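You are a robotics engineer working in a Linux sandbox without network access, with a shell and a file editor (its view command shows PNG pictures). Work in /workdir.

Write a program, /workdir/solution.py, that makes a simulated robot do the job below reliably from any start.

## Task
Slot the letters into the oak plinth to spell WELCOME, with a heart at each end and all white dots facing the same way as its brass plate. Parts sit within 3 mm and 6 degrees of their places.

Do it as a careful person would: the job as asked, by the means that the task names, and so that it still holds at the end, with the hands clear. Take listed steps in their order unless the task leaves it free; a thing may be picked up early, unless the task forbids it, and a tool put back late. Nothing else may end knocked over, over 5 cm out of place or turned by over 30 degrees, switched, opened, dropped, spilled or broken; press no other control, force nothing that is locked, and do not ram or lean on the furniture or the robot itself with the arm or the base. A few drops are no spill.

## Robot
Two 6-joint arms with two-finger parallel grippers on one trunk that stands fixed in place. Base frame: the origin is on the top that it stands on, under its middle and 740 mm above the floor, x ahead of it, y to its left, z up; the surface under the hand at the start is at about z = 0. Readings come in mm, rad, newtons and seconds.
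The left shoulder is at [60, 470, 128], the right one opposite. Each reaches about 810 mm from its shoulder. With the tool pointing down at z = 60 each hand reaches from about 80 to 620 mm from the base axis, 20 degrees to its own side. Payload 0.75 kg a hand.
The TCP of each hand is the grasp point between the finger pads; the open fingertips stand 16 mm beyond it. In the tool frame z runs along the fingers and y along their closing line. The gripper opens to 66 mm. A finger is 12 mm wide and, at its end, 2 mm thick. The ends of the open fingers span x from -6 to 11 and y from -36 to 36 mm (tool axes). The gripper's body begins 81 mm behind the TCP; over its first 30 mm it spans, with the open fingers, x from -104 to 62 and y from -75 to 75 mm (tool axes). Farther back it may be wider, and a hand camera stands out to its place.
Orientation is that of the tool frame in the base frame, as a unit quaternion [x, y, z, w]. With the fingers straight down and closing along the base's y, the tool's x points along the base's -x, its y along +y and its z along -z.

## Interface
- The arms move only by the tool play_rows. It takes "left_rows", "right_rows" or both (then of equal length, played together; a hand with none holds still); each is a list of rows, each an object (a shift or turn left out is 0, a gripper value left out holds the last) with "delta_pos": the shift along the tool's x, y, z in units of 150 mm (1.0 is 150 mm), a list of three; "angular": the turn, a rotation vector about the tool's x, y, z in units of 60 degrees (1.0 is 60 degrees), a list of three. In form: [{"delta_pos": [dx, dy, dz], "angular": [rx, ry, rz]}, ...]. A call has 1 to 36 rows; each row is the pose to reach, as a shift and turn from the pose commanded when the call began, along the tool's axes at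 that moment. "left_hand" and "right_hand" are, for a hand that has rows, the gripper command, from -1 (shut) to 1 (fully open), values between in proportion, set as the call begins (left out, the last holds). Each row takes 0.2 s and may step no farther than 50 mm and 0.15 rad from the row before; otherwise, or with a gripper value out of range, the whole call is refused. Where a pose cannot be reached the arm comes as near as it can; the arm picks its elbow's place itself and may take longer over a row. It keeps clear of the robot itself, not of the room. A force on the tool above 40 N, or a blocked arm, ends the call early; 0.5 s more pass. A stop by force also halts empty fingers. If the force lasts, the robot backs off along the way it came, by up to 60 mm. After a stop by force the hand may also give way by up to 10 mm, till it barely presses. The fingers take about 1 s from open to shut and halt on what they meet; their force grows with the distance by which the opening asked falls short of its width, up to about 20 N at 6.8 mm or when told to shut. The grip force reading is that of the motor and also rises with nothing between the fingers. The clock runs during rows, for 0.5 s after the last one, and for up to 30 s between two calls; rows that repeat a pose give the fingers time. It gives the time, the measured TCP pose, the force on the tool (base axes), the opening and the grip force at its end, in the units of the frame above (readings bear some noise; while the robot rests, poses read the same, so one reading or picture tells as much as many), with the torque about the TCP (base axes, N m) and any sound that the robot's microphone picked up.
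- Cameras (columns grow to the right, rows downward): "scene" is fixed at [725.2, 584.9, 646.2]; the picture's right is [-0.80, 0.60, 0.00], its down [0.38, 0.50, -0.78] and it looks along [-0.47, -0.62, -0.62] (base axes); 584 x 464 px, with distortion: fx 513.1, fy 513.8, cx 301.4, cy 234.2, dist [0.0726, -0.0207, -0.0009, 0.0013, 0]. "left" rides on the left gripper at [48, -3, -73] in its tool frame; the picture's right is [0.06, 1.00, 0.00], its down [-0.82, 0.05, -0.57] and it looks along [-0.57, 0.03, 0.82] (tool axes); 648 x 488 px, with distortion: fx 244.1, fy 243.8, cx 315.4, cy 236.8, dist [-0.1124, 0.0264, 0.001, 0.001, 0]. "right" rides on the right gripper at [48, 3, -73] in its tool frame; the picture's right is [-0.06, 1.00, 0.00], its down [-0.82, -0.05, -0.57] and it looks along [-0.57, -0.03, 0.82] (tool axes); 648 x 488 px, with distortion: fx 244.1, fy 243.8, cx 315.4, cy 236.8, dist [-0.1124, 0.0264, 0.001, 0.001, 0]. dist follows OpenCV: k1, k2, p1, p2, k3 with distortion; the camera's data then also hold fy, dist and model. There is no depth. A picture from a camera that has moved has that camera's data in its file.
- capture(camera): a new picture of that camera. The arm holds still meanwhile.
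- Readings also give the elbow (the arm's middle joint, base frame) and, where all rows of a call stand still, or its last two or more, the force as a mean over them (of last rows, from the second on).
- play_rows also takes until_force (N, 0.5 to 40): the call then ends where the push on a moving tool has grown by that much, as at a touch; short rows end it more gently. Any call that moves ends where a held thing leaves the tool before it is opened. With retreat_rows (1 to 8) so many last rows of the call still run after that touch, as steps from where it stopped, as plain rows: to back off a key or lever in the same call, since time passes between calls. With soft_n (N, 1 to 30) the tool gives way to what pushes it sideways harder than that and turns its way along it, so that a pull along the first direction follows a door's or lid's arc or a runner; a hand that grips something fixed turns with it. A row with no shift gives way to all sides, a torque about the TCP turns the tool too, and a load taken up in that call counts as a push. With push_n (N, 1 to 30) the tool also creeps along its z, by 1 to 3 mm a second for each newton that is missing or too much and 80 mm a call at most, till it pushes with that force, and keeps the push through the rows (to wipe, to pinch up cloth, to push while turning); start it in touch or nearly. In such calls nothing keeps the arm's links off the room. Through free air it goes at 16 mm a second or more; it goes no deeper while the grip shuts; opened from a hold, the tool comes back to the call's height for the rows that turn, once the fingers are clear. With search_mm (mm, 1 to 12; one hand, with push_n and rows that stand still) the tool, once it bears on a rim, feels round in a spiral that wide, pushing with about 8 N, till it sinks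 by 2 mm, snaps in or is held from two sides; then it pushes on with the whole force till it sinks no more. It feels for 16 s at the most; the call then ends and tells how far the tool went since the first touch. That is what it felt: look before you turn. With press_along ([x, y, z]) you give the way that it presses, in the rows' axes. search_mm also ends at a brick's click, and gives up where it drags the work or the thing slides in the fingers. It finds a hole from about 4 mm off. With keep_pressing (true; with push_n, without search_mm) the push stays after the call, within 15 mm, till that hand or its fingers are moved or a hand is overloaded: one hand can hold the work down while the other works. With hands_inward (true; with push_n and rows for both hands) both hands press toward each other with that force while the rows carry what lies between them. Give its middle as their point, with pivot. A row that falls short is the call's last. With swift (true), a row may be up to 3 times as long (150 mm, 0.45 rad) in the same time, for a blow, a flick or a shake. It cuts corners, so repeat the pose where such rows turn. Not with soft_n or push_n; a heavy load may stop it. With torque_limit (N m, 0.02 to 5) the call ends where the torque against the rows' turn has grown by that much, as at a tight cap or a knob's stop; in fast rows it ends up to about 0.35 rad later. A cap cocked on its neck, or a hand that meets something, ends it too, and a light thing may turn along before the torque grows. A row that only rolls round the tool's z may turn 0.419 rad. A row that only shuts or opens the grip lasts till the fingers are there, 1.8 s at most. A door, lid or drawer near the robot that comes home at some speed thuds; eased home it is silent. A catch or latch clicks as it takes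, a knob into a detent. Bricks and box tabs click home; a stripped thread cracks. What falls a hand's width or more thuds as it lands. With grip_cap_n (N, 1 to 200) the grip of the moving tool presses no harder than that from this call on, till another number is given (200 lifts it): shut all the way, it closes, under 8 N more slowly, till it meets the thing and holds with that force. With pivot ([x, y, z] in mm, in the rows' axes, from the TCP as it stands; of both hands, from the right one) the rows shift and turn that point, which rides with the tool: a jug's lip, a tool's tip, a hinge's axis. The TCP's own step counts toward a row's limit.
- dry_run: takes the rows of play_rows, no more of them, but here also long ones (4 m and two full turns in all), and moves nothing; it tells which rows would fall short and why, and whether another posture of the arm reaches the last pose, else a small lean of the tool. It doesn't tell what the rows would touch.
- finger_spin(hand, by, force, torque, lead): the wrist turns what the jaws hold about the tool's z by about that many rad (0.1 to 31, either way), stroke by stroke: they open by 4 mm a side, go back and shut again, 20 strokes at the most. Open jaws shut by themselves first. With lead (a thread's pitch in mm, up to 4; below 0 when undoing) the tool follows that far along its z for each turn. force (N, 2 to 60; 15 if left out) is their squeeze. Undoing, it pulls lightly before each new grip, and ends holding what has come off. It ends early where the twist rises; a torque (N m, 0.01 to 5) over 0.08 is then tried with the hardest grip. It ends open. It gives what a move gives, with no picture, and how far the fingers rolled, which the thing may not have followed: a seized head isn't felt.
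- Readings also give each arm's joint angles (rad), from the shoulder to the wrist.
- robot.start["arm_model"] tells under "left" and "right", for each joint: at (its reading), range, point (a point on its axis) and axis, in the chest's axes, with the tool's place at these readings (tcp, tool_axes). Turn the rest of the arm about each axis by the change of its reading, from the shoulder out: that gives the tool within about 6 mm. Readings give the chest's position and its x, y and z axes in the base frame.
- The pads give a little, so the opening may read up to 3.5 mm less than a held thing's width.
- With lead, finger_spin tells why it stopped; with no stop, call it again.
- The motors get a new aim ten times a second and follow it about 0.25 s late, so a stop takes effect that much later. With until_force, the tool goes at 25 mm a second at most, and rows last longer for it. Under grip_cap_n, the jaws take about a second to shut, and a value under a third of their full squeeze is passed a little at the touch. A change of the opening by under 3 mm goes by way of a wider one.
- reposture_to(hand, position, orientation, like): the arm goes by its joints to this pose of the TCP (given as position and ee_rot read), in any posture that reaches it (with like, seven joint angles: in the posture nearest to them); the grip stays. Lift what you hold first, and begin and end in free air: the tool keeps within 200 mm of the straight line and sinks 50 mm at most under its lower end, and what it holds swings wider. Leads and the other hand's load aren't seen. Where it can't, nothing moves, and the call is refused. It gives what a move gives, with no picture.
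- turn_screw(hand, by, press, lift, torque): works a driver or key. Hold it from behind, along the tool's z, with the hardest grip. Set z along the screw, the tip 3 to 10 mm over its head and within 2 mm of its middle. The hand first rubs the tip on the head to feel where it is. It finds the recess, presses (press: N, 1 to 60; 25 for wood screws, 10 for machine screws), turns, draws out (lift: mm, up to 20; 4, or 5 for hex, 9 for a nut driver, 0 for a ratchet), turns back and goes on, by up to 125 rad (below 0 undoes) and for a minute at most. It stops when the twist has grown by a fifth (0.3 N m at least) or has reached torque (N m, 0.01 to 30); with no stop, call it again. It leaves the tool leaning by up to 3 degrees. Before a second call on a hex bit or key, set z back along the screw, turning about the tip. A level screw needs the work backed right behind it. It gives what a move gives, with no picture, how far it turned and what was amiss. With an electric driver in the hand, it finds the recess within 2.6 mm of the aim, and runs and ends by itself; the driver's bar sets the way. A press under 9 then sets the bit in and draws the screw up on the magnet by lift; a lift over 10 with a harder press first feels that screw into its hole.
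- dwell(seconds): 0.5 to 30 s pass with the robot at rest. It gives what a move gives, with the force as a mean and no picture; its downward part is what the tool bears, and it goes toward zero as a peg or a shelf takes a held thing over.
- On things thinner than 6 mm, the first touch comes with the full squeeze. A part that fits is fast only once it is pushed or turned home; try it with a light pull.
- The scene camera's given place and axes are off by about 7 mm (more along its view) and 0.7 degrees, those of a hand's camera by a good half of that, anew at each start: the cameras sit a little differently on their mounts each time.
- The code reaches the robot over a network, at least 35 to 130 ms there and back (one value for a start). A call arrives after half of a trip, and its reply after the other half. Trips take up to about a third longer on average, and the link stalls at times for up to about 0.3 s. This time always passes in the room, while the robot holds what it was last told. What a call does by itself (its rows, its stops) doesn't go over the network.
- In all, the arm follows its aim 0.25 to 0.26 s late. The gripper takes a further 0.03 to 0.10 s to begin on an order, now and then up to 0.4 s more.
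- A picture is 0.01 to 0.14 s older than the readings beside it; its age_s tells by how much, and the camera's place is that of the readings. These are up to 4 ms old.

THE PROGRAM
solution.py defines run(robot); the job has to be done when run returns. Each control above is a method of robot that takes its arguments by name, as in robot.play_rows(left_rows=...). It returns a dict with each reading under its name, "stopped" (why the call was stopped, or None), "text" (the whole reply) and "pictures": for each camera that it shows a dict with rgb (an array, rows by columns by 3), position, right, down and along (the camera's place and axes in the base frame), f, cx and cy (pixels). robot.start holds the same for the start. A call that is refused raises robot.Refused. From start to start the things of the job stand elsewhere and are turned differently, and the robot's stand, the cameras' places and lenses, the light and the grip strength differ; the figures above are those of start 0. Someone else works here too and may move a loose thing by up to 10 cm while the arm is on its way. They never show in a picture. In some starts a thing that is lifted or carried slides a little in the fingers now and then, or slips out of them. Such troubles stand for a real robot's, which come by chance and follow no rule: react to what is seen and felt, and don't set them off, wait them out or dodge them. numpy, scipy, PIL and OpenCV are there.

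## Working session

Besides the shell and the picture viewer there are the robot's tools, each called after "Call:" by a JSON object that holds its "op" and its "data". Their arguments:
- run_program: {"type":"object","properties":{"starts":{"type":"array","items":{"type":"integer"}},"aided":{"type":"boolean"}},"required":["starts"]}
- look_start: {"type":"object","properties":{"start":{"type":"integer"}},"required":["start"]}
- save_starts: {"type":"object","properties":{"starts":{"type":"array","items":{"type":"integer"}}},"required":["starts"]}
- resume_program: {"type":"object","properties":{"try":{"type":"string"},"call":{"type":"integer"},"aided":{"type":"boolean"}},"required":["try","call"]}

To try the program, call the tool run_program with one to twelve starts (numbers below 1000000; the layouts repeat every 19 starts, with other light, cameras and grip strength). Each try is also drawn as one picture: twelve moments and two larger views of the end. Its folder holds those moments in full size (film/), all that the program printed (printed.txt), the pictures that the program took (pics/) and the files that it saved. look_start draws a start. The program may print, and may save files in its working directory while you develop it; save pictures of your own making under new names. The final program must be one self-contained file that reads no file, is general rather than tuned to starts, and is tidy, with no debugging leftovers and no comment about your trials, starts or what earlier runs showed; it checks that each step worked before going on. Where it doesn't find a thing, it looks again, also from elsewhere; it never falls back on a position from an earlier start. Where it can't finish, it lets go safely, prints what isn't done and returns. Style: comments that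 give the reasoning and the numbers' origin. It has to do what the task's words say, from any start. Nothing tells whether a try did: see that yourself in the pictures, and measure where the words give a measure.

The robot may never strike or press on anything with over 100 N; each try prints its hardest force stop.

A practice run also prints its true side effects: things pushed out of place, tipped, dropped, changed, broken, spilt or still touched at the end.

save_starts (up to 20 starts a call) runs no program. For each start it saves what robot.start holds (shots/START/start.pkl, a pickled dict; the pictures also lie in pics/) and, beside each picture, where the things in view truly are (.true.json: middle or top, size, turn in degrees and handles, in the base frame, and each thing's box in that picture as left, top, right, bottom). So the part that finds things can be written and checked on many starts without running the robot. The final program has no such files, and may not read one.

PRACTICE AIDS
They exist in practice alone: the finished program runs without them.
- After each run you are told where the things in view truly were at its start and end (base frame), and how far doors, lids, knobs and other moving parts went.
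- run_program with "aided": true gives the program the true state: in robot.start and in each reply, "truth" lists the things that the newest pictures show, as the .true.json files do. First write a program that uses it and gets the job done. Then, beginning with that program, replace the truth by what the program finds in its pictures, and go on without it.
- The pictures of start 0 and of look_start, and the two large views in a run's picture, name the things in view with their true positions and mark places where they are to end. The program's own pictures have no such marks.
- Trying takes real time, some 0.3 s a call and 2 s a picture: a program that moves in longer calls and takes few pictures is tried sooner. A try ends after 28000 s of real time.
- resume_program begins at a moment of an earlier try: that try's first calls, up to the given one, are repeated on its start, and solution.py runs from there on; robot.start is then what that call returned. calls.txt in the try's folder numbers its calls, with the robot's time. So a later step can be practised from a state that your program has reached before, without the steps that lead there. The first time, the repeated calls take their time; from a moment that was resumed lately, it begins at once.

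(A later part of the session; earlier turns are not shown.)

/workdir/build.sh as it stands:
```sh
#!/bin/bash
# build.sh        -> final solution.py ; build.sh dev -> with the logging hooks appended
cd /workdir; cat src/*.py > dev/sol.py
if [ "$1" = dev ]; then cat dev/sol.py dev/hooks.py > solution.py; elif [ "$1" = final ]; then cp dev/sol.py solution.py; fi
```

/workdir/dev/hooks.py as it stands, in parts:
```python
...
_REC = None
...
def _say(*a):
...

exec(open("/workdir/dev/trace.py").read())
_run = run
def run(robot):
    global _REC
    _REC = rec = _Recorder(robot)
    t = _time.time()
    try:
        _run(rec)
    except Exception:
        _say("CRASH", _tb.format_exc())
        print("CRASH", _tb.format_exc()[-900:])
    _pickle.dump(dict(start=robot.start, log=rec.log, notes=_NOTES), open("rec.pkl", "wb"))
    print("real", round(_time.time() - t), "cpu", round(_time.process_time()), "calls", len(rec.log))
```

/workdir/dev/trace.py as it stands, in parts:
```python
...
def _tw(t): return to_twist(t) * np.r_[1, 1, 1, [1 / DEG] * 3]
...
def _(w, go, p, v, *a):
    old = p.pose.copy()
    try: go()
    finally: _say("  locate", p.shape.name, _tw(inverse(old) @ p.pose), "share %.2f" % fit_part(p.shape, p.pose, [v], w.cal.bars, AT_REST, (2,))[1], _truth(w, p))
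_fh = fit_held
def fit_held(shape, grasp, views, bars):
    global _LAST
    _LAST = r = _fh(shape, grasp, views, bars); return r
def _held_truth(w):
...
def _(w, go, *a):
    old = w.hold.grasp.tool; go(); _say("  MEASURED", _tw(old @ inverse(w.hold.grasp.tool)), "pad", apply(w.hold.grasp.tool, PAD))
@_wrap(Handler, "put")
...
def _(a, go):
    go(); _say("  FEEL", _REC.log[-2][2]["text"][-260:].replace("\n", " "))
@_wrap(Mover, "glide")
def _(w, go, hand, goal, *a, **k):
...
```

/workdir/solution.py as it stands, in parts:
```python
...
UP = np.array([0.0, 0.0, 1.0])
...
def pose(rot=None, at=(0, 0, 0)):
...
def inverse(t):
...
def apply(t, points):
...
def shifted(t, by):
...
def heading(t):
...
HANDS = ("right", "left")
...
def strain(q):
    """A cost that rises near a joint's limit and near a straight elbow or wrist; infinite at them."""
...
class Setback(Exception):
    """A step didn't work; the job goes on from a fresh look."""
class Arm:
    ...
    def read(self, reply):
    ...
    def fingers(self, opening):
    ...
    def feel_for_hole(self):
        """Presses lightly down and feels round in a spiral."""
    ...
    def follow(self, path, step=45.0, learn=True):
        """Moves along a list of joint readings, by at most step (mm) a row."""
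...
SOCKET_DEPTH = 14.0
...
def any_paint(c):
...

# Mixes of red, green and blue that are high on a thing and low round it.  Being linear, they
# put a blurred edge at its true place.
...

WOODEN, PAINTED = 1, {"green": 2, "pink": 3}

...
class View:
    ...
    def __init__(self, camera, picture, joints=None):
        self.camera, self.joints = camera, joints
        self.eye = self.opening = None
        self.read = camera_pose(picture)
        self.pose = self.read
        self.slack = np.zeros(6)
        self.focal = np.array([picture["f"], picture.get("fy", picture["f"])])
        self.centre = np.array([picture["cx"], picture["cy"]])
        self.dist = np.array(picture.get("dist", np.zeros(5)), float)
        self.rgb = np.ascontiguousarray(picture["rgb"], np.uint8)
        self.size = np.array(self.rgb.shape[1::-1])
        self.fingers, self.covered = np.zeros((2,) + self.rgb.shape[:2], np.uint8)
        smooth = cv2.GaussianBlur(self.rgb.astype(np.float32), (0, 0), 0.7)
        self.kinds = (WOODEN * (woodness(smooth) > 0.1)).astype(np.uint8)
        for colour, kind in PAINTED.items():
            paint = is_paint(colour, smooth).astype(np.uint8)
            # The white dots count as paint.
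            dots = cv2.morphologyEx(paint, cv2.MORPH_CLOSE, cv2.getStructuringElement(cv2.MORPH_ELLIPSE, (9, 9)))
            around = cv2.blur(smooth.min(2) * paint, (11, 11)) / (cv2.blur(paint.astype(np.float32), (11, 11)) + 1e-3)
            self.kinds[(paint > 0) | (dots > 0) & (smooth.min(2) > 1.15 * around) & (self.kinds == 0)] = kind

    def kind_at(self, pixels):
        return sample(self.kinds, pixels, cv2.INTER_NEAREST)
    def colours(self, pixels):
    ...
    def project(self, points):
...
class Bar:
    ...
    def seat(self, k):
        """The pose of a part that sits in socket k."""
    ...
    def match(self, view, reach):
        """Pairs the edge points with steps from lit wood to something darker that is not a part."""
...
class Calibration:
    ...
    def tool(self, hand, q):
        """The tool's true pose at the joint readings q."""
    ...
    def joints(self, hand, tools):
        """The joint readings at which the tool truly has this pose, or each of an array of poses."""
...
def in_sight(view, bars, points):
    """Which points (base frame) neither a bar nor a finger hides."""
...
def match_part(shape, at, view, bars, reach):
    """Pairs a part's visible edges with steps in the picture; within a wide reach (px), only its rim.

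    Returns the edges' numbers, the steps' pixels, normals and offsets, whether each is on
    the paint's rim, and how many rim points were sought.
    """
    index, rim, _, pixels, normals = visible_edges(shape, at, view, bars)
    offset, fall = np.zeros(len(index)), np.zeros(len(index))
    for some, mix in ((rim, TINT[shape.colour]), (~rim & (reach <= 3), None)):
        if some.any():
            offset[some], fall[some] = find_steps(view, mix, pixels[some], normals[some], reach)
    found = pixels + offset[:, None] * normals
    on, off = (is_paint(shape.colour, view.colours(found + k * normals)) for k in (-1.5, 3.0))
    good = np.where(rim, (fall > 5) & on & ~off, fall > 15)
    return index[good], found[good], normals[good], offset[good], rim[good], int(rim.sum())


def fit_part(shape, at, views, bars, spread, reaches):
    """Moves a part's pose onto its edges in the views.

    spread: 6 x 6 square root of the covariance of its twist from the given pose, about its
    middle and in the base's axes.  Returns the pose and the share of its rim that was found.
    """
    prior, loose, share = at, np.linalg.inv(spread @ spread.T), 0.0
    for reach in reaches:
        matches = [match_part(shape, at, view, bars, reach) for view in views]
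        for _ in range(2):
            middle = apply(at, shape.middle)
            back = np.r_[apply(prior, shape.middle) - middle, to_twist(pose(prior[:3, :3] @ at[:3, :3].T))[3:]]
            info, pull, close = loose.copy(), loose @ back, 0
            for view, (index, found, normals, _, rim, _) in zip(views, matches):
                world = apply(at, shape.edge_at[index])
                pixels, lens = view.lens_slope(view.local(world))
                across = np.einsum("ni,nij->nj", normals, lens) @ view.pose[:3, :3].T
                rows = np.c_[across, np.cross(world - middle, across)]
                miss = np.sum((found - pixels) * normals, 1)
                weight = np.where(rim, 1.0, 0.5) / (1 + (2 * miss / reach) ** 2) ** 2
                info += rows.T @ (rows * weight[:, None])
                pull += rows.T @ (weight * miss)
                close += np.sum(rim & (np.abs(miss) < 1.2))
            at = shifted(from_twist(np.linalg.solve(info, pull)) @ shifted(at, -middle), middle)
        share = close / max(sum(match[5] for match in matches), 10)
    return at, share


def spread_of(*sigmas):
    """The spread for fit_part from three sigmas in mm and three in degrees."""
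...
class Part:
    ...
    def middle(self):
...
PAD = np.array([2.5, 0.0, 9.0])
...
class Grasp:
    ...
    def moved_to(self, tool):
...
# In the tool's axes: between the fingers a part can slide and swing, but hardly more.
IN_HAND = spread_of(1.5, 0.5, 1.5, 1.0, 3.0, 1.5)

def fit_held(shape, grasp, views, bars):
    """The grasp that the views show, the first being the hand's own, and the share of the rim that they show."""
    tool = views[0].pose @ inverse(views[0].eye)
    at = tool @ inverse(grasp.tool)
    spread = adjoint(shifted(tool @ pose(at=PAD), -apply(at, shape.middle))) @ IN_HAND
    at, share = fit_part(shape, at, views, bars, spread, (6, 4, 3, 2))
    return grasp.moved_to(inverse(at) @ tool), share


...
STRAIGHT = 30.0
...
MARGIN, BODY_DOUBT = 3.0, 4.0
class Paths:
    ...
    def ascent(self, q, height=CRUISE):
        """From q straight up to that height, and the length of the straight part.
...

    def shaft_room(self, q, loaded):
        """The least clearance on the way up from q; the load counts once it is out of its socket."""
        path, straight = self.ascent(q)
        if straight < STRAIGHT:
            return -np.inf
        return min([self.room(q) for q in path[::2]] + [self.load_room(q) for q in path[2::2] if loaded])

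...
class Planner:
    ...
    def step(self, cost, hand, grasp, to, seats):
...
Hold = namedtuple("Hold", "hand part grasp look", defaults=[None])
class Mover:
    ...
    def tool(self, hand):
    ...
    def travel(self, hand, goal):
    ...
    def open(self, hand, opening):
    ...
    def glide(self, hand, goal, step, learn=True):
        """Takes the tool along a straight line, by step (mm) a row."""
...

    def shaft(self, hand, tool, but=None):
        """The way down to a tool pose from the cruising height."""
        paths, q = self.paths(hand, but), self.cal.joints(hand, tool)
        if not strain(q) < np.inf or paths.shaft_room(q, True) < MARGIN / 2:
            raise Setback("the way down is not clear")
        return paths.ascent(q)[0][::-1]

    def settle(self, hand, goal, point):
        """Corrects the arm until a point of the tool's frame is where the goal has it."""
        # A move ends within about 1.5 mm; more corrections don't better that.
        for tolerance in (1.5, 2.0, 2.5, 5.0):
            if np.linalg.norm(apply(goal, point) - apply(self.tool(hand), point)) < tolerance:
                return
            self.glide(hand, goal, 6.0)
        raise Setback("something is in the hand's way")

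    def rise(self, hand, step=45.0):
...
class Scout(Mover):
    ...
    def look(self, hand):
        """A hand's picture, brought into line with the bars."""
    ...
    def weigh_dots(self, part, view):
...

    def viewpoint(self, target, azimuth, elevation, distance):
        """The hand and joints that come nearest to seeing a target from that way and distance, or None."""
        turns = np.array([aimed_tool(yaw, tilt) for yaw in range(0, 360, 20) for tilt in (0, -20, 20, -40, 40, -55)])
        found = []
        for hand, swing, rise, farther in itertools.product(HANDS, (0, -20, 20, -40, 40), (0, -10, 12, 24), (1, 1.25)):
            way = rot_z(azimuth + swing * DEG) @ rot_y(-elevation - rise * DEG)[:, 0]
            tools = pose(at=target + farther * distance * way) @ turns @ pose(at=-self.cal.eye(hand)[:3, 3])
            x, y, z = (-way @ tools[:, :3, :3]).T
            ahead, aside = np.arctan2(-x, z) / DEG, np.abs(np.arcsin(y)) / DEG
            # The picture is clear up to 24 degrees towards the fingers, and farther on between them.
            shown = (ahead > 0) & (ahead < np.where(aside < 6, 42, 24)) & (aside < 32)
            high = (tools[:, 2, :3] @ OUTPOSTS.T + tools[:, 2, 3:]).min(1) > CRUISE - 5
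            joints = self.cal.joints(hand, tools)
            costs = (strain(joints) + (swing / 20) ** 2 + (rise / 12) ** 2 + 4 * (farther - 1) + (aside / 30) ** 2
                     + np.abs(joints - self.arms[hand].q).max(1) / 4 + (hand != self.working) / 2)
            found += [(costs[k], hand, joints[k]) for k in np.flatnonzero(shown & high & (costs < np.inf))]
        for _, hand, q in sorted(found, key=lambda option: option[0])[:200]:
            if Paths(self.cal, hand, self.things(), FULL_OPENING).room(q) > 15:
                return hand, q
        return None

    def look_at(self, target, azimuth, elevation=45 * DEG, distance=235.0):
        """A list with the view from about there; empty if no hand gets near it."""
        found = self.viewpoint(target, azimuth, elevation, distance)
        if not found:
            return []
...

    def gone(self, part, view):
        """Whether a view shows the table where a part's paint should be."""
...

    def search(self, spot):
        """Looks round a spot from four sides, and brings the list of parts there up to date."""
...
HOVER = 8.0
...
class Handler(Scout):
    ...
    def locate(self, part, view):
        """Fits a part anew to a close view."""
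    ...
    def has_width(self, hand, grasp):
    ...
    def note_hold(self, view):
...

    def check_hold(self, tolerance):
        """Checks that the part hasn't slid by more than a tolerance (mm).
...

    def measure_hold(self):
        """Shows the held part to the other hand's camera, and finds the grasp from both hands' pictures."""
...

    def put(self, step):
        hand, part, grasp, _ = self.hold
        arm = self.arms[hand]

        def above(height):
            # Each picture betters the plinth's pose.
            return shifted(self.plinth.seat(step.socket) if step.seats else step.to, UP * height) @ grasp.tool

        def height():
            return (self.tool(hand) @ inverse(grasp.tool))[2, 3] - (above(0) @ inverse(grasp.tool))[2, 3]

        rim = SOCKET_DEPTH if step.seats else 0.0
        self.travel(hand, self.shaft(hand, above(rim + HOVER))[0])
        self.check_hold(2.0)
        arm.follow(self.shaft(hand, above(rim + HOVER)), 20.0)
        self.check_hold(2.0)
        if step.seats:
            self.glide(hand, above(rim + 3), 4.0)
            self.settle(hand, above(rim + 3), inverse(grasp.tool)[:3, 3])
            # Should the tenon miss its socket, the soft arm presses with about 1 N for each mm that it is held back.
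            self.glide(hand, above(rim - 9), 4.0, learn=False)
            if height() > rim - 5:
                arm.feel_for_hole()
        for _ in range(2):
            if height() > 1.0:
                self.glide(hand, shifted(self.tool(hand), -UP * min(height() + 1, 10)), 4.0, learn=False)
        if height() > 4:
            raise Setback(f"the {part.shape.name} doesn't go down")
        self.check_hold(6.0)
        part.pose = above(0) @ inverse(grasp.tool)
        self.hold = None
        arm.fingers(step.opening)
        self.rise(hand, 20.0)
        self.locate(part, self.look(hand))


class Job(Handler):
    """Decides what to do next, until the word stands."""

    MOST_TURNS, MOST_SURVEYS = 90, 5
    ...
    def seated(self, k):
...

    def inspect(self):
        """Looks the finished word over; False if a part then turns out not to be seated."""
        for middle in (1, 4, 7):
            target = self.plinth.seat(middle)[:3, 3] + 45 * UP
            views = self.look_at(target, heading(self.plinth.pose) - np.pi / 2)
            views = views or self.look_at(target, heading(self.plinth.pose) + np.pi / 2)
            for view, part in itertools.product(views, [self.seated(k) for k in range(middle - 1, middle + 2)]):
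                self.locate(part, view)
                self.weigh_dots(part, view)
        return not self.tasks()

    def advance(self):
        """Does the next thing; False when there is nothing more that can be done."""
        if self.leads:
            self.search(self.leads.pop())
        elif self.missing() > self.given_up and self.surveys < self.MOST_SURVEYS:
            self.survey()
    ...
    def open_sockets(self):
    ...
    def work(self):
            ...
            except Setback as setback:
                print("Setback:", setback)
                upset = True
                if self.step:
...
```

```bash
cd /workdir && cat > ed.py <<'E'
def sub(f, *pairs):
    p='/workdir/'+f if '/' in f else __import__('glob').glob(f'/workdir/src/{f}*')[0]; s=open(p).read()
    for a,b in zip(pairs[::2],pairs[1::2]):
        assert s.count(a)==1,(f,s.count(a),a); s=s.replace(a,b)
    open(p,'w').write(s)
def span(f,a,b,new):
    p=__import__('glob').glob(f'/workdir/src/{f}*')[0]; s=open(p).read()
    i=s.index(a); j=s.index(b,i) if b else len(s); open(p,'w').write(s[:i]+new+s[j:])
E
python3 - <<'E'
from ed import *
sub('40','''# Mixes of red''','''def is_burnt(c):
    """Where a lit face is burnt out to white, its colour can't be told."""
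    return c.min(-1) > 215


# Mixes of red''',
'''WOODEN, PAINTED = 1, {"green": 2, "pink": 3}''','''# The kinds of pixels; 0 is the table and all else.
WOODEN, PAINTED, BURNT = 1, {"green": 2, "pink": 3}, 4''',
'''(self.kinds == 0)] = kind
''','''(self.kinds == 0)] = kind
        self.kinds[(self.kinds == 0) & is_burnt(smooth)] = BURNT
''')
sub('60','''    return index[good], found[good], normals[good], offset[good], rim[good], int(rim.sum())''',
'''    # A rim can't show against another part, nor where it is burnt out.
    sought = rim & (good | ~any_paint(view.colours(pixels + 3 * normals)) & ~is_burnt(view.colours(pixels - 2 * normals)))
    return index[good], found[good], normals[good], offset[good], rim[good], int(sought.sum())''',
'''        share = close / max(sum(match[5] for match in matches), 10)''','''        # With little of the rim in sight, the share says nothing either way.
        share = (close + 3) / (sum(match[5] for match in matches) + 5)''')
sub('74','spread_of(1.5, 0.5, 1.5, 1.0, 3.0, 1.5)','spread_of(2.5, 0.5, 2.5, 1.0, 4.0, 1.5)','(6, 4, 3, 2)','(10, 6, 4, 3, 3, 2)')
sub('75','''    def shaft_room(self, q, loaded):''','''    def shaft_room(self, q, loaded, upright=STRAIGHT):''','if straight < STRAIGHT:','if straight < upright:')
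span('84','    def shaft(','    def settle(','''    def shaft(self, hand, tool, but=None, short=0.0):
        """The way down from the cruising height towards a tool pose, ending so many mm short of it."""
        paths = self.paths(hand, but)
        q, end = self.cal.joints(hand, np.array([tool, shifted(tool, UP * short)]))
        # The plan has left some room to spare, as no grasp comes out just as planned.
        if not strain(q) < np.inf or np.isnan(end).any() or paths.shaft_room(q, True, STRAIGHT - 20) < MARGIN / 3:
            raise Setback("the way down is not clear")
        return paths.ascent(end)[0][::-1]

''')
span('88','    def check_hold(','    def measure_hold(','''    def check_hold(self):
        """Follows a small slide of the part in the fingers; a large one is a setback.

        The hand's own camera sees the part edge on, which tells a change better than the pose itself.
        """
        hand, part, grasp, (before, share_before) = self.hold
        view = self.look(hand)
        now, share = fit_held(part.shape, grasp, [view], self.cal.bars)
        change = now.tool @ inverse(before.tool)
        ends = np.array([(0, 0, 0), apply(grasp.tool, PAD)])
        slide = np.linalg.norm(apply(change, ends) - ends, axis=1).max()
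        if not self.has_width(hand, grasp) or slide > 8 or share < 0.6 * share_before:
            raise Setback(f"the {part.shape.name} has slid in the fingers")
        if slide > 1.8:
            self.hold = Hold(hand, part, grasp.moved_to(change @ grasp.tool))
            self.note_hold(view)

''')
span('88','    def put(',None,'''    def put(self, step):
        hand, part = self.hold[:2]
        arm = self.arms[hand]

        def place():
            # Each picture betters the plinth's pose.
            return self.plinth.seat(step.socket) if step.seats else step.to

        def above(height):
            return shifted(place(), UP * height) @ self.hold.grasp.tool

        def height():
            return (self.tool(hand) @ inverse(self.hold.grasp.tool))[2, 3] - place()[2, 3]

        rim = SOCKET_DEPTH if step.seats else 0.0
        self.travel(hand, self.shaft(hand, above(0), short=rim + HOVER)[0])
        self.check_hold()
        arm.follow(self.shaft(hand, above(0), short=rim + HOVER), 20.0)
        self.check_hold()
        self.glide(hand, above(rim + 3), 4.0)
        if step.seats:
            self.settle(hand, above(rim + 3), inverse(self.hold.grasp.tool)[:3, 3])
            # Should the tenon catch on the rim, the soft arm presses with about 1 N for each mm that it is held back.
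            self.glide(hand, above(rim - 9), 4.0, learn=False)
            if height() > rim - 5:
                arm.feel_for_hole()
        for _ in range(2):
            if height() > 1.0:
                self.glide(hand, shifted(self.tool(hand), -UP * min(height() + 1, 10)), 4.0, learn=False)
        self.check_hold()
        if height() > SOCKET_DEPTH / 2:
            raise Setback(f"the {part.shape.name} doesn't go down")
        part.pose, self.hold = place(), None
        arm.fingers(step.opening)
        self.rise(hand, 20.0)
        self.locate(part, self.look(hand))


''')
span('90','    def inspect(','    def advance(','''    def inspect(self):
        """Looks the finished word over from the side; False if a part then turns out not to be seated."""
        unseen = [self.seated(k) for k in (1, 4, 7, 0, 2, 3, 5, 6, 8)]
        while unseen:
            target = unseen[0]
            views = (self.look_at(target.middle(), heading(self.plinth.pose) - np.pi / 2, swings=(0, -20, 20))
                     or self.look_at(target.middle(), heading(self.plinth.pose) + np.pi / 2, swings=(0, -20, 20)))
            for view, part in itertools.product(views, list(unseen)):
                if self.well_seen(part, view):
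                    self.locate(part, view)
                    self.weigh_dots(part, view)
                    unseen.remove(part)
            unseen = [part for part in unseen if part is not target]
        return not self.open_sockets()

''')
sub('86','def viewpoint(self, target, azimuth, elevation, distance):','def viewpoint(self, target, azimuth, elevation, distance, swings):',
'itertools.product(HANDS, (0, -20, 20, -40, 40), (0','itertools.product(HANDS, swings, (0',
'distance=235.0):','distance=235.0, swings=(0, -20, 20, -40, 40)):','azimuth, elevation, distance)\n        if not','azimuth, elevation, distance, swings)\n        if not')
span('86','    def gone(','    def search(','''    def well_seen(self, part, view):
        return (np.linalg.norm(part.middle() - view.pose[:3, 3]) < 400
                and in_sight(view, self.cal.bars, apply(part.pose, part.shape.paint_points)).mean() > 0.7)

    def gone(self, part, view):
        """Whether a view shows the table where a part's paint should be."""
        points = apply(part.pose, part.shape.paint_points)
        points = points[in_sight(view, self.cal.bars, points)]
        return self.well_seen(part, view) and np.mean(view.kind_at(view.project(points)) > WOODEN) < 0.5

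''')
sub('dev/trace.py','''    try: go()
    finally: h = w.hold; _say("  check", _tw(h.look[0].tool @ inverse(_LAST[0].tool)), "share %.2f" % _LAST[1], "open", w.arms[h.hand].opening, _held_truth(w))''','''    old = w.hold; del _FITS[:]
    try: go()
    finally: _FITS and _say("  check" + "*" * (w.hold is not old), _tw(old.look[0].tool @ inverse(_FITS[0][0].tool)), "share %.2f/%.2f" % (_FITS[0][1], old.look[1]), _held_truth(w))''',
'''    global _LAST
    _LAST = r = _fh(shape, grasp, views, bars); return r''','''    _FITS.append(_fh(shape, grasp, views, bars)); return _FITS[-1]''','_fh = fit_held','_fh, _FITS = fit_held, []',
'''_REC.log[-2][2]["text"][-260:].replace("\\n", " "))''','''[l[-60:] for l in _REC.log[-2][2]["text"].split("\\n") if "touch" in l])''')
sub('dev/hooks.py','''    print("real"''','''    _say("END real", round(_time.time() - t))
    0 and print("real"''')
sub('90','''                print("Setback:", setback)
''','')
E
cat > dev/sum.py <<'E'
# sum.py RUN [starts] : compact event list of the logs
import sys,glob,re
for d in sorted(glob.glob(f'/workdir/runs/{sys.argv[1]}_start*'),key=lambda d:int(d.split('start')[1])):
    if sys.argv[2:] and d.split('start')[1] not in sys.argv[2:]: continue
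    out=[]
    for l in open(d+'/log.txt'):
        m=re.match(r'\[(\d+)\] +(\S+) ?(.*)',l)
        if not m: continue
        c,k,r=m.groups()
        if k=='SURVEY': out.append(f'SURVEY@{c}')
        elif k=='PICK': w=r.split(); out.append(f"{w[0]}{w[1][0]}{'B' if w[2]=='B' else ''}{'' if 'SEAT' in r else '(t)'}")
        elif k=='check*': out.append('~')
        elif k=='FEEL': out.append('f')
        elif k=='MEASURED': out.append('m')
        elif k=='PUT': out.append('again'+('' if 'SEAT' in r else '(t)'))
        elif k=='SEARCH': out.append('search')
        elif k=='SETBACK': out.append(f"[{c} {r.replace('the ','')[:48]}]")
        elif k in('CRASH','REFUSED'): out.append(f'{k}@{c}')
        elif k=='END': out.append(f'END@{c} {r}')
    print(d.split('/')[-1],' '.join(out)[:1100],'\n')
E
./build.sh dev; python3 -c "import ast;ast.parse(open('solution.py').read())"
```

```text
(no output)
```

Call:
{"op": "run_program", "data": {"starts": [0,3,4,5,6,7], "aided": true}}

```text
start 0: the program ran to its end; ended at 675 s after 354 calls; force stops 0; side effects: none; picture: runs/014_start0/film.png
truly, at the start (base frame, mm): oak plinth middle [509.0, -91.0, 15.0], turned 80.0 degrees; dotted heart middle [209.0, -197.0, 31.0], turned 31.0 degrees; dotted double-you letter middle [225.0, 197.0, 40.0], turned -56.0 degrees; dotted ee letter middle [231.0, -345.0, 40.0], turned 146.0 degrees; dotted ell letter middle [306.0, 171.0, 40.0], turned -160.0 degrees; dotted cee letter middle [299.0, -166.0, 40.0], turned 160.0 degrees; dotted oh letter middle [239.0, -53.0, 40.0], turned -132.0 degrees; dotted em letter middle [516.0, -433.0, 40.0], turned 71.0 degrees; dotted ee letter middle [460.0, 292.0, 40.0], turned 36.0 degrees; dotted heart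 middle [264.0, 91.0, 31.0], turned -152.0 degrees; dotted tee letter middle [385.0, -215.0, 46.0], turned 90.0 degrees; letter holder middle [385.0, 135.0, 10.0], turned 90.0 degrees; letter holder middle [385.0, -295.0, 10.0], turned 90.0 degrees
truly, at the end (base frame, mm): oak plinth middle [509.0, -91.0, 15.0], turned 80.0 degrees; dotted heart middle [469.0, -315.0, 47.0], turned 80.0 degrees; dotted double-you letter middle [479.0, -260.0, 56.0], turned 80.0 degrees; dotted ee letter middle [489.0, -203.0, 56.0], turned 80.0 degrees; dotted ell letter middle [499.0, -147.0, 56.0], turned 81.0 degrees; dotted cee letter middle [509.0, -90.0, 56.0], turned 80.0 degrees; dotted oh letter middle [520.0, -34.0, 56.0], turned 80.0 degrees; dotted em letter middle [528.0, 21.0, 56.0], turned 80.0 degrees; dotted ee letter middle [539.0, 77.0, 56.0], turned 80.0 degrees; dotted heart middle [549.0, 133.0, 47.0], turned 80.0 degrees; letter holder middle [385.0, -295.0, 10.0], turned 90.0 degrees; dotted tee letter middle [385.0, -215.0, 46.0], turned 90.0 degrees
Not seated: []

start 3: the program ran to its end; ended at 856 s after 444 calls; force stops 0; side effects: none; picture: runs/014_start3/film.png
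truly, at the start (base frame, mm): oak plinth middle [437.0, -123.0, 15.0], turned 97.0 degrees; dotted heart middle [117.0, -193.0, 31.0], turned -161.0 degrees; dotted double-you letter middle [401.0, 197.0, 40.0], turned -75.0 degrees; dotted ee letter middle [374.0, -435.0, 9.0], turned 63.0 degrees; dotted ell letter middle [82.0, 58.0, 40.0], turned 76.0 degrees; dotted cee letter middle [285.0, -185.0, 46.0], turned 90.0 degrees; dotted oh letter middle [192.0, -57.0, 23.0], turned 175.0 degrees; dotted em letter middle [175.0, -328.0, 40.0], turned -157.0 degrees; dotted ee letter middle [215.0, 262.0, 9.0], turned -115.0 degrees; dotted heart middle [126.0, -96.0, 31.0], turned 43.0 degrees; dotted tee letter middle [285.0, -265.0, 46.0], turned 90.0 degrees; letter holder middle [295.0, 96.0, 10.0], turned 87.0 degrees; letter holder middle [285.0, -345.0, 10.0], turned 90.0 degrees
truly, at the end (base frame, mm): oak plinth middle [437.0, -123.0, 15.0], turned 97.0 degrees; dotted heart middle [465.0, -350.0, 47.0], turned 97.0 degrees; dotted double-you letter middle [459.0, -293.0, 56.0], turned 97.0 degrees; dotted ee letter middle [452.0, -236.0, 56.0], turned 97.0 degrees; dotted ell letter middle [445.0, -179.0, 56.0], turned 97.0 degrees; dotted cee letter middle [437.0, -124.0, 56.0], turned 97.0 degrees; dotted oh letter middle [431.0, -66.0, 56.0], turned 97.0 degrees; dotted em letter middle [424.0, -10.0, 56.0], turned 97.0 degrees; dotted ee letter middle [417.0, 46.0, 56.0], turned 97.0 degrees; dotted heart middle [409.0, 102.0, 47.0], turned 97.0 degrees; letter holder middle [285.0, -345.0, 10.0], turned 90.0 degrees; dotted tee letter middle [285.0, -265.0, 46.0], turned 90.0 degrees
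Not seated: []

start 4: the program ran to its end; ended at 832 s after 420 calls; force stops 0; side effects: none; picture: runs/014_start4/film.png
truly, at the start (base frame, mm): oak plinth middle [448.0, -32.0, 15.0], turned 88.0 degrees; dotted heart middle [201.0, -185.0, 31.0], turned 135.0 degrees; dotted double-you letter middle [203.0, 251.0, 40.0], turned 104.0 degrees; dotted ee letter middle [222.0, -354.0, 40.0], turned 36.0 degrees; dotted ell letter middle [191.0, 115.0, 40.0], turned -127.0 degrees; dotted cee letter middle [188.0, -121.0, 40.0], turned 113.0 degrees; dotted oh letter middle [192.0, 33.0, 23.0], turned -14.0 degrees; dotted em letter middle [155.0, -286.0, 40.0], turned 81.0 degrees; dotted ee letter middle [475.0, 304.0, 40.0], turned -142.0 degrees; dotted heart middle [362.0, 79.0, 31.0], turned 39.0 degrees; dotted tee letter middle [285.0, -165.0, 46.0], turned 90.0 degrees; letter holder middle [285.0, 185.0, 10.0], turned 90.0 degrees; letter holder middle [285.0, -245.0, 10.0], turned 90.0 degrees
truly, at the end (base frame, mm): oak plinth middle [449.0, -32.0, 15.0], turned 88.0 degrees; dotted heart middle [439.0, -260.0, 47.0], turned 88.0 degrees; dotted double-you letter middle [442.0, -202.0, 56.0], turned 88.0 degrees; dotted ee letter middle [444.0, -147.0, 56.0], turned 88.0 degrees; dotted ell letter middle [446.0, -90.0, 56.0], turned 88.0 degrees; dotted cee letter middle [449.0, -32.0, 56.0], turned 88.0 degrees; dotted oh letter middle [451.0, 24.0, 56.0], turned 88.0 degrees; dotted em letter middle [453.0, 82.0, 56.0], turned 88.0 degrees; dotted ee letter middle [456.0, 139.0, 56.0], turned 88.0 degrees; dotted heart middle [457.0, 196.0, 47.0], turned 88.0 degrees; letter holder middle [285.0, -245.0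, 10.0], turned 90.0 degrees; dotted tee letter middle [285.0, -165.0, 46.0], turned 90.0 degrees; letter holder middle [285.0, 185.0, 10.0], turned 90.0 degrees
Not seated: []

start 5: the program ran to its end; ended at 2197 s after 1100 calls; force stops 0; side effects: sg c l is still touched; picture: runs/014_start5/film.png
truly, at the start (base frame, mm): oak plinth middle [558.0, -174.0, 15.0], turned 109.0 degrees; dotted heart middle [272.0, -347.0, 31.0], turned -13.0 degrees; dotted double-you letter middle [493.0, 254.0, 25.0], turned 177.0 degrees; dotted ee letter middle [312.0, -497.0, 22.0], turned -131.0 degrees; dotted ell letter middle [305.0, 129.0, 9.0], turned -106.0 degrees; dotted cee letter middle [316.0, -270.0, 40.0], turned -145.0 degrees; dotted oh letter middle [333.0, -43.0, 40.0], turned 113.0 degrees; dotted em letter middle [236.0, -507.0, 40.0], turned -173.0 degrees; dotted ee letter middle [248.0, 199.0, 40.0], turned 131.0 degrees; dotted heart middle [395.0, 9.0, 37.0], turned 91.0 degrees; letter holder middle [394.0, 89.0, 10.0], turned 91.0 degrees; dotted tee letter middle [393.0, -277.0, 46.0], turned 90.0 degrees; letter holder middle [393.0, -357.0, 10.0], turned 90.0 degrees
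truly, at the end (base frame, mm): oak plinth middle [556.0, -176.0, 15.0], turned 108.0 degrees; dotted heart middle [626.0, -393.0, 47.0], turned 109.0 degrees; dotted double-you letter middle [609.0, -338.0, 56.0], turned 108.0 degrees; dotted ee letter middle [591.0, -285.0, 56.0], turned 108.0 degrees; dotted ell letter middle [574.0, -231.0, 56.0], turned 108.0 degrees; dotted cee letter middle [356.0, -470.0, 324.0], turned 179.0 degrees; dotted oh letter middle [539.0, -122.0, 56.0], turned 108.0 degrees; dotted em letter middle [521.0, -68.0, 56.0], turned 108.0 degrees; dotted ee letter middle [504.0, -13.0, 56.0], turned 108.0 degrees; dotted heart middle [486.0, 41.0, 47.0], turned 108.0 degrees; letter holder middle [393.0, -357.0, 10.0], turned 90.0 degrees; dotted tee letter middle [393.0, -277.0, 46.0], turned 90.0 degrees
Not seated: ['heart', 'W', 'E', 'L', 'C']

start 6: the program ran to its end; ended at 3302 s after 1364 calls; force stops 0; side effects: none; picture: runs/014_start6/film.png
truly, at the start (base frame, mm): oak plinth middle [511.0, -150.0, 15.0], turned 92.0 degrees; dotted heart middle [278.0, -281.0, 31.0], turned 66.0 degrees; dotted double-you letter middle [518.0, 220.0, 40.0], turned -6.0 degrees; dotted ee letter middle [229.0, -322.0, 40.0], turned -81.0 degrees; dotted ell letter middle [151.0, 27.0, 40.0], turned -94.0 degrees; dotted cee letter middle [301.0, -202.0, 40.0], turned -142.0 degrees; dotted oh letter middle [334.0, -28.0, 40.0], turned 91.0 degrees; dotted em letter middle [234.0, -528.0, 40.0], turned -73.0 degrees; dotted ee letter middle [285.0, 243.0, 9.0], turned 58.0 degrees; dotted heart middle [265.0, -75.0, 31.0], turned 144.0 degrees; dotted tee letter middle [385.0, -265.0, 46.0], turned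 90.0 degrees; letter holder middle [385.0, 85.0, 10.0], turned 90.0 degrees; letter holder middle [385.0, -345.0, 10.0], turned 90.0 degrees
truly, at the end (base frame, mm): oak plinth middle [506.0, -148.0, 15.0], turned 93.0 degrees; dotted heart middle [278.0, -281.0, 31.0], turned 66.0 degrees; dotted double-you letter middle [518.0, 220.0, 40.0], turned -6.0 degrees; dotted ee letter middle [229.0, -322.0, 40.0], turned -81.0 degrees; dotted ell letter middle [151.0, 27.0, 40.0], turned -94.0 degrees; dotted cee letter middle [301.0, -202.0, 40.0], turned -142.0 degrees; dotted oh letter middle [334.0, -28.0, 40.0], turned 91.0 degrees; dotted em letter middle [234.0, -528.0, 40.0], turned -73.0 degrees; dotted ee letter middle [252.0, 90.0, 22.0], turned 105.0 degrees; dotted heart middle [265.0, -75.0, 31.0], turned 144.0 degrees; letter holder middle [385.0, -345.0, 10.0], turned 90.0 degrees; dotted tee letter middle [385.0, -265.0, 46.0], turned 90.0 degrees
Not seated: ['heart', 'W', 'E', 'L', 'C', 'O', 'M', 'E', 'heart']

start 7: the program ran to its end; ended at 667 s after 335 calls; force stops 0; side effects: none; picture: runs/014_start7/film.png
truly, at the start (base frame, mm): oak plinth middle [533.0, -131.0, 15.0], turned 86.0 degrees; dotted heart middle [282.0, -251.0, 31.0], turned 23.0 degrees; dotted double-you letter middle [489.0, 198.0, 40.0], turned -55.0 degrees; dotted ee letter middle [260.0, -400.0, 40.0], turned 6.0 degrees; dotted ell letter middle [287.0, 55.0, 22.0], turned -144.0 degrees; dotted cee letter middle [245.0, -78.0, 40.0], turned 87.0 degrees; dotted oh letter middle [304.0, 22.0, 40.0], turned 116.0 degrees; dotted em letter middle [208.0, -448.0, 40.0], turned -151.0 degrees; dotted ee letter middle [441.0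, 356.0, 40.0], turned 133.0 degrees; dotted heart middle [449.0, 42.0, 31.0], turned 92.0 degrees; letter holder middle [385.0, 85.0, 10.0], turned 90.0 degrees; dotted tee letter middle [385.0, -265.0, 46.0], turned 90.0 degrees; letter holder middle [385.0, -345.0, 10.0], turned 90.0 degrees
truly, at the end (base frame, mm): oak plinth middle [533.0, -131.0, 15.0], turned 86.0 degrees; dotted heart middle [518.0, -359.0, 47.0], turned 86.0 degrees; dotted double-you letter middle [522.0, -302.0, 56.0], turned 86.0 degrees; dotted ee letter middle [526.0, -245.0, 56.0], turned 86.0 degrees; dotted ell letter middle [529.0, -188.0, 56.0], turned 86.0 degrees; dotted cee letter middle [533.0, -131.0, 56.0], turned 86.0 degrees; dotted oh letter middle [536.0, -75.0, 56.0], turned 86.0 degrees; dotted em letter middle [540.0, -18.0, 56.0], turned 86.0 degrees; dotted ee letter middle [544.0, 39.0, 56.0], turned 87.0 degrees; dotted heart middle [548.0, 96.0, 47.0], turned 87.0 degrees; letter holder middle [385.0, -345.0, 10.0], turned 90.0 degrees; dotted tee letter middle [385.0, -265.0, 46.0], turned 90.0 degrees
Not seated: []
```

```bash
cd /workdir; python3 dev/sum.py 014
```

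```text
014_start0 SURVEY@55 M->6r ~ O->5r ~ f [97 O has slid in fingers] m again(t) O->5r [120 stopped in row 9 (right hand): held thing left t] [123 O has slipped out] search O->5r ~ E->7l heart->8l ~ ~ C->4r L->3l(t) ~ L->3r ~ E->2r W->1l(t) ~ W->1r heart->0r ~ END@354 real 576 

014_start3 SURVEY@46 M->6r f ~ E->7lB(t) [79 E is not between fingers] search E->7lB(t) ~ E->7lB(t) ~ E->7l ~ O->5l(t) ~ O->5l(t) ~ O->5r [201 O has slid in fingers] m again ~ C->4r heart->8l ~ L->3l(t) [272 L has slid in fingers] m again(t) L->3r E->2rB(t) [327 E has slid in fingers] m again(t) ~ E->2r ~ W->1l(t) W->1r heart->0r ~ END@444 real 745 

014_start4 SURVEY@62 C->4r [74 C has slid in fingers] m again O->5r ~ [103 way down is not clear] m again(t) O->5r [128 way down is not clear] m again [135 way down is not clear] m again [141 way down is not clear] m again(t) O->5r [164 way down is not clear] m again [171 way down is not clear] m again [177 way down is not clear] m again(t) O->5l ~ f M->6r(t) ~ M->6l ~ L->3r ~ E->7l E->2r f [322 E has slid in fingers] m again heart->8l W->1r heart->0r END@420 real 747 

014_start5 SURVEY@46 E->7l f M->6r f heart->8l f O->5r f C->4r f heart->0r f L->3lB(t) L->3r f W->1l(t) ~ W->1r f E->2r(t) E->2r f C->4r [338 way down is not clear] m again(t) C->4r [364 way down is not clear] m again(t) C->4r [388 way down is not clear] m again [395 way down is not clear] m again [401 way down is not clear] m again(t) ~ O->5r ~ f ~ O->5r f ~ O->5r [470 O has slid in fingers] m again(t) O->5r ~ f ~ C->4r [515 way down is not clear] m again [522 way down is not clear] m again [528 way down is not clear] m again(t) ~ C->4r [550 way down is not clear] m again [557 way down is not clear] m again [563 way down is not clear] m again(t) C->4r [587 way down is not clear]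 m again [594 way down is not clear] m again [600 way down is not clear] m again(t) ~ C->4r [623 way down is not clear] m again [630 way down is not clear] m again [636 way down is not clear] m again(t) ~ C->4r [660 way down is not clear] m again(t) ~ C->4r [685 way down is not clear] m again [692 way down is not clear] m again [698 way down is not clear] m again(t) C->4r [721 way down is not clear] m again [728 way dow 

014_start6 SURVEY@51 E->7lB(t) E->7l f ~ [93 E doesn't look as expected] search E->7l f ~ [128 E doesn't go down] m again f [149 E has slid in fingers] m again f ~ E->7l ~ f ~ [193 E doesn't go down] m again f [212 E has slid in fingers] m again f [231 E has slid in fingers] m again(t) [249 E doesn't look as expected] search E->7l ~ f ~ [279 E doesn't go down] m again f [298 E has slid in fingers] m again f [318 E doesn't look as expected] search E->7l f [347 E has slid in fingers] m again(t) E->7l ~ f ~ [387 E doesn't go down] m again(t) E->7l f ~ [425 E doesn't look as expected] search E->7l f ~ [461 E doesn't go down] m again ~ f [480 E has slid in fingers] m again ~ f [498 E has slid in fingers] [505 arm fell short] m again(t) [521 E doesn't look as expected] search E->7l ~ f ~ [556 E doesn't go down] m again f ~ [575 E doesn't look as expected] search E->7l f [611 E has slid in fingers] m again ~ f [632 E has slid in fingers] m again(t) ~ E->7l ~ f [669 E has slid in fingers] m again ~ f [687 E has slid in fingers] m again(t) E->7l ~ f [726 E has slid in fingers] m again(t) E->7l [746 E do 

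014_start7 SURVEY@46 M->6r(t) [59 M has slid in fingers] m again(t) M->6r ~ E->7l O->5r ~ f heart->8l C->4r L->3l(t) ~ L->3r E->2r ~ W->1l(t) W->1r ~ ~ f [285 W has slid in fingers] m again heart->0r ~ END@335 real 607 
```

```bash
cd /workdir; sed -n 1,60p runs/014_start6/log.txt | cut -c1-175 | grep -v "^\[51\]    "; echo; grep -v "  note\|  check" runs/014_start5/log.txt | cut -c1-150 | sed -n '1p;12,36p'
```

```text
[49]   look right [(191, 191), (9, 9), (107, 107)] slack [-0.1 -0.1 -0.1  0.  -0.   0. ]
[51]   look right [(125, 125), (103, 103), (86, 86)] slack [-0.1 -0.1  0.1 -0.  -0.   0. ]
[51] SURVEY ['[ 512.9 -151.2    0. ] yaw 92 up [  0   0 100]', '[ 387.6 -346.9    0. ] yaw 90 up [  0   0 100]', '[387.1  83.1   0. ] yaw 90 up [  0   0 100]']
[51] PICK E->7 left B pad [ 0.  -4.  73.5] x [-0.  -0.6 -0.8] lean 38>52 cost 14.2 [260.  30.   0.] yaw -135 up [  0   0 100]
[56]   look left [(0, 0), (0, 0), (131, 131)] slack [-0.  -0.2  0.  -0.  -0.   0. ]
[56]   locate E [-0.2  0.1  0.1  0.2  0.1 -0.2] share 0.92 TRUTH d [ 2.3 -2.8  0. ] dyaw -0.4 tilt 90 (est 90.2)
[59]   look left [(0, 0), (0, 0), (1, 2)] slack [0. 0. 0. 0. 0. 0.]
[59]   note [-1.5  0.8 -0.1  1.8  1.4 -0.9] share 0.80 TRUTH d [ 2.7 -0.6  0. ] dyaw 2.1 tilt 90 (est 90.2)
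[60]     glide miss [-0.1  0.8 -0.7] ang 0.1 z 47.8 F [ 1.9  1.2 -3.8]
[60]   held 37.1 25.8 off plan [ 0.   0.  -0.   0.   0.2  0. ]
[64]   look left [(114, 114), (88, 88), (43, 43)] slack [-0.   0.1 -0.1  0.   0.   0. ]
[64]   check [-0.1 -0.5  0.1 -0.5  0.1 -0.1] share 0.95/0.80 TRUTH d [ 1.3 -1.9 -0.3] dyaw 0.6 tilt 2 (est 0.4)
[66]   look left [(84, 90), (0, 0), (68, 74)] slack [-0.   0.1  0.  -0.   0.  -0. ]
[66]   check [-0.  -0.7  0.2 -0.9  0.1  0.2] share 0.89/0.80 TRUTH d [ 0.8 -2.6  0.1] dyaw -0.0 tilt 2 (est 0.4)
[67]     glide miss [ 0.2 -0.  -0.5] ang 0.1 z 83.5 F [-0.1  0.7  1.4]
[68]     glide miss [-0.1 -1.1  1.6] ang 0.4 z 81.5 F [0.7 0.2 3. ]
[69]   look left [(70, 75), (0, 0), (74, 74)] slack [ 0.  0. -0.  0. -0. -0.]
[69]   check [-0.1 -0.7  0.3 -0.8  0.2  0.2] share 0.88/0.80 TRUTH d [ 2.2 -2.3  0.2] dyaw 0.0 tilt 2 (est 0.4)
[72]   look left [(274, 285), (54, 57), (82, 82)] slack [ 0.  -0.1 -0.1 -0.   0.  -0. ]
[72]   locate E [-0.6  0.2  1.  -0.1 -0.2 -0.5] share 0.95 TRUTH d [ 1.7 -1.6  0.5] dyaw -0.5 tilt 0 (est 0.2)
[72] PICK E->7 left A pad [-11.   0.  45.] x [-0.9  0.   0.5] lean 30>30 cost 2.3 SEAT
[75]   look left [(120, 120), (0, 0), (115, 115)] slack [ 0.1 -0.1 -0.   0.  -0.1  0. ]
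[75]   locate E [-0.4  0.7  0.1 -0.   0.1  0.5] share 0.94 TRUTH d [ 2.4 -1.9  0.7] dyaw -0.0 tilt 0 (est 0.2)
[78]   look left [(0, 0), (1, 1), (54, 54)] slack [ 0.1 -0.2  0.   0.  -0.1  0. ]
[78]   note [ 2.   0.3 -0.6  0.6 -1.7  0.1] share 0.81 TRUTH d [ 2.4 -1.8  1.8] dyaw 0.2 tilt 0 (est 0.2)
[79]     glide miss [ 0.1 -0.1 -2.8] ang 0.2 z 78.0 F [ 0.2  0.1 -4.6]
[79]   held 17.2 26.0 off plan [-1.   0.   1.6  0.   0.   0. ]
[83]   look left [(89, 89), (44, 44), (54, 54)] slack [ 0.3  0.2  0.  -0.   0.   0. ]
[83]   check [-0.5  0.  -0.1  0.   0.4  0.1] share 0.81/0.81 TRUTH d [ 2.6 -1.3  2.8] dyaw 0.3 tilt 1 (est 1.5)
[85]   look left [(71, 73), (0, 0), (58, 58)] slack [ 0.2  0.  -0.1 -0.  -0.  -0. ]
[85]   check [-0.8 -0.1 -0.1 -0.2  0.6 -0.1] share 0.81/0.81 TRUTH d [ 2.  -1.8  3.1] dyaw 0.3 tilt 1 (est 0.3)
[86]     glide miss [ 0.4  1.2 -0.9] ang 0.3 z 81.7 F [-2.3  1.5  1.8]
[87]     glide miss [ 0.5 -1.2  4.5] ang 0.5 z 75.1 F [ 2.7 -1.1  2. ]
[89]   FEEL ['the left tool went since the first touch: [-8.5, -1.0, -4.0]']
[90]   look left [(9, 66), (0, 0), (55, 55)] slack [ 0.2 -0.3  0.3  0.   0.   0. ]
[90]   note [ 1.6  0.1 -0.5  0.4 -1.5 -0.3] share 0.93 TRUTH d [ 1.6 -2.8  1.6] dyaw 0.5 tilt 5 (est 3.1)
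[90]   check* [ 1.9 -0.8  5.7 -1.4 -2.4 -0.8] share 0.89/0.81 TRUTH d [ 1.6 -2.8  1.6] dyaw 0.5 tilt 5 (est 3.1)
[93]   look left [(16, 134), (36, 36), (66, 68)] slack [ 0.1 -0.2  0.3  0.  -0.  -0. ]
[93] SETBACK the E doesn't look as expected
[93]   locate E [0. 0. 0. 0. 0. 0.] share 0.32 TRUTH d [ 7.8 -2.3 -0.5] dyaw -0.6 tilt 0 (est 0.0)
[94] SEARCH [505.8  19.7  55.5]
[97]   look left [(13, 125), (0, 0), (102, 102)] slack [-0.  -0.2  0.1  0.  -0.   0.1]
[102]   look left [(85, 255), (25, 25), (79, 81)] slack [ 0.1 -0.  -0.2  0.   0.1 -0. ]
[106]   look right [(57, 241), (33, 36), (100, 100)] slack [ 0.2  0.2 -0.5 -0.1 -0.   0. ]
[106]    found [('E', '[499.7  20.   16. ] yaw 93 up [  0   0 100]', np.float64(inf))] total 10
[106] PICK E->7 left A pad [-11.   0.  45.] x [-0.9  0.   0.5] lean 30>30 cost 2.3 SEAT
[110]   look left [(14, 126), (29, 29), (66, 67)] slack [ 0.2 -0.2  0.2  0.   0.  -0. ]
[110]   locate E [ 0.   0.5  0.2 -0.  -0.1 -0.2] share 0.94 TRUTH d [ 1.2 -1.9 -0.3] dyaw -0.0 tilt 0 (est 0.2)
[112]     glide miss [-0.1  1.3 -3.6] ang 0.3 z 64.2 F [ 2.8 -1.6  2.5]
[113]     glide miss [-0.5 -0.3  0.6] ang 0.3 z 68.3 F [-2.   2.1 -3.4]

[46] SURVEY ['[ 561.4 -176.     0. ] yaw 109 up [  0   0 100]', '[ 397.6 -359.6    0. ] yaw 90 up [  0   0 100]', '[396.3  87.1   0. ] yaw 91 up [  0 
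[46] PICK E->7 left A pad [-11.   0.  45.] x [-0.9  0.   0.5] lean 30>30 cost 3.2 SEAT
[50]   look left [(0, 0), (0, 0), (95, 95)] slack [ 0.  -0.2  0.   0.   0.   0. ]
[50]   locate E [ 0.   0.2  0.2 -0.  -0.   0. ] share 0.94 TRUTH d [ 2.1 -3.1 -0.1] dyaw 0.2 tilt 0 (est 0.2)
[52]     glide miss [-0.3 -1.1  1.5] ang 0.5 z 53.5 F [ 4.1 -3.4 -2.4]
[54]   look left [(0, 0), (0, 0), (31, 34)] slack [-0.  -0.2 -0.   0.  -0.   0. ]
[55]     glide miss [-0.5 -0.  -0.5] ang 0.2 z 81.8 F [ 0.3  0.1 -3.6]
[55]   held 17.2 33.4 off plan [-0.6  0.  -0.6  0.   0.2  0. ]
[60]   look left [(89, 91), (56, 56), (74, 74)] slack [ 0.2  0.3  0.1 -0.1  0.   0.1]
[62]   look left [(71, 71), (37, 37), (39, 39)] slack [ 0.1  0.  -0.2  0.  -0.   0. ]
[63]     glide miss [-1.5 -1.2  2.1] ang 0.4 z 86.9 F [-5.4  4.9 -0.5]
[64]     glide miss [ 0.6 -0.4 -2. ] ang 0.3 z 82.8 F [-8.   8.   0.4]
[65]     glide miss [ 1.1  0.2 -1.2] ang 0.2 z 83.6 F [10.9 -8.8  0.3]
[66]     glide miss [ 0.7 -0.6  6.8] ang 0.3 z 79.6 F [10.4 -9.2  2.6]
[67] STOPPED stopped in row 1 (left hand): it sank and bears again, or is held from two sides; the commanded pose is now the measured one
[68]   FEEL ['the left tool went since the first touch: [-2.1, 0.6, -12.4]']
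[69]   look left [(60, 69), (25, 25), (28, 28)] slack [-0.1  0.  -0.2  0.  -0.  -0. ]
[72]   look left [(129, 129), (52, 52), (64, 64)] slack [ 0.   0.1 -0.  -0.  -0.   0.1]
[72]   locate E [-0.2  1.   0.2 -0.  -0.  -0.1] share 0.87 TRUTH d [ 2.4 -1.6 -0.3] dyaw -0.3 tilt 0 (est 0.0)
[76]   look right [(121, 121), (115, 115), (89, 89)] slack [-0.1 -0.2 -0.1  0.  -0.   0. ]
[76] DOTS M 0.47 0.67
[76] PICK M->6 right A pad [-1.  0. 43.] x [0.7 0.  0.7] lean 45>45 cost 4.3 SEAT
[79]   look right [(0, 0), (60, 60), (0, 0)] slack [ 0.  -0.1  0.1  0.   0.  -0. ]
[79]   locate M [ 0.5 -0.2  0.2  0.4 -0.2 -0.5] share 0.98 TRUTH d [ 4.8 -3.2  0.2] dyaw -0.1 tilt 0 (est 0.5)
[81]     glide miss [-1.3  0.2  0. ] ang 0.5 z 48.3 F [-4.4 -0.7  1.1]
[83]   look right [(0, 0), (0, 0), (0, 0)] slack [0. 0. 0. 0. 0. 0.]
```

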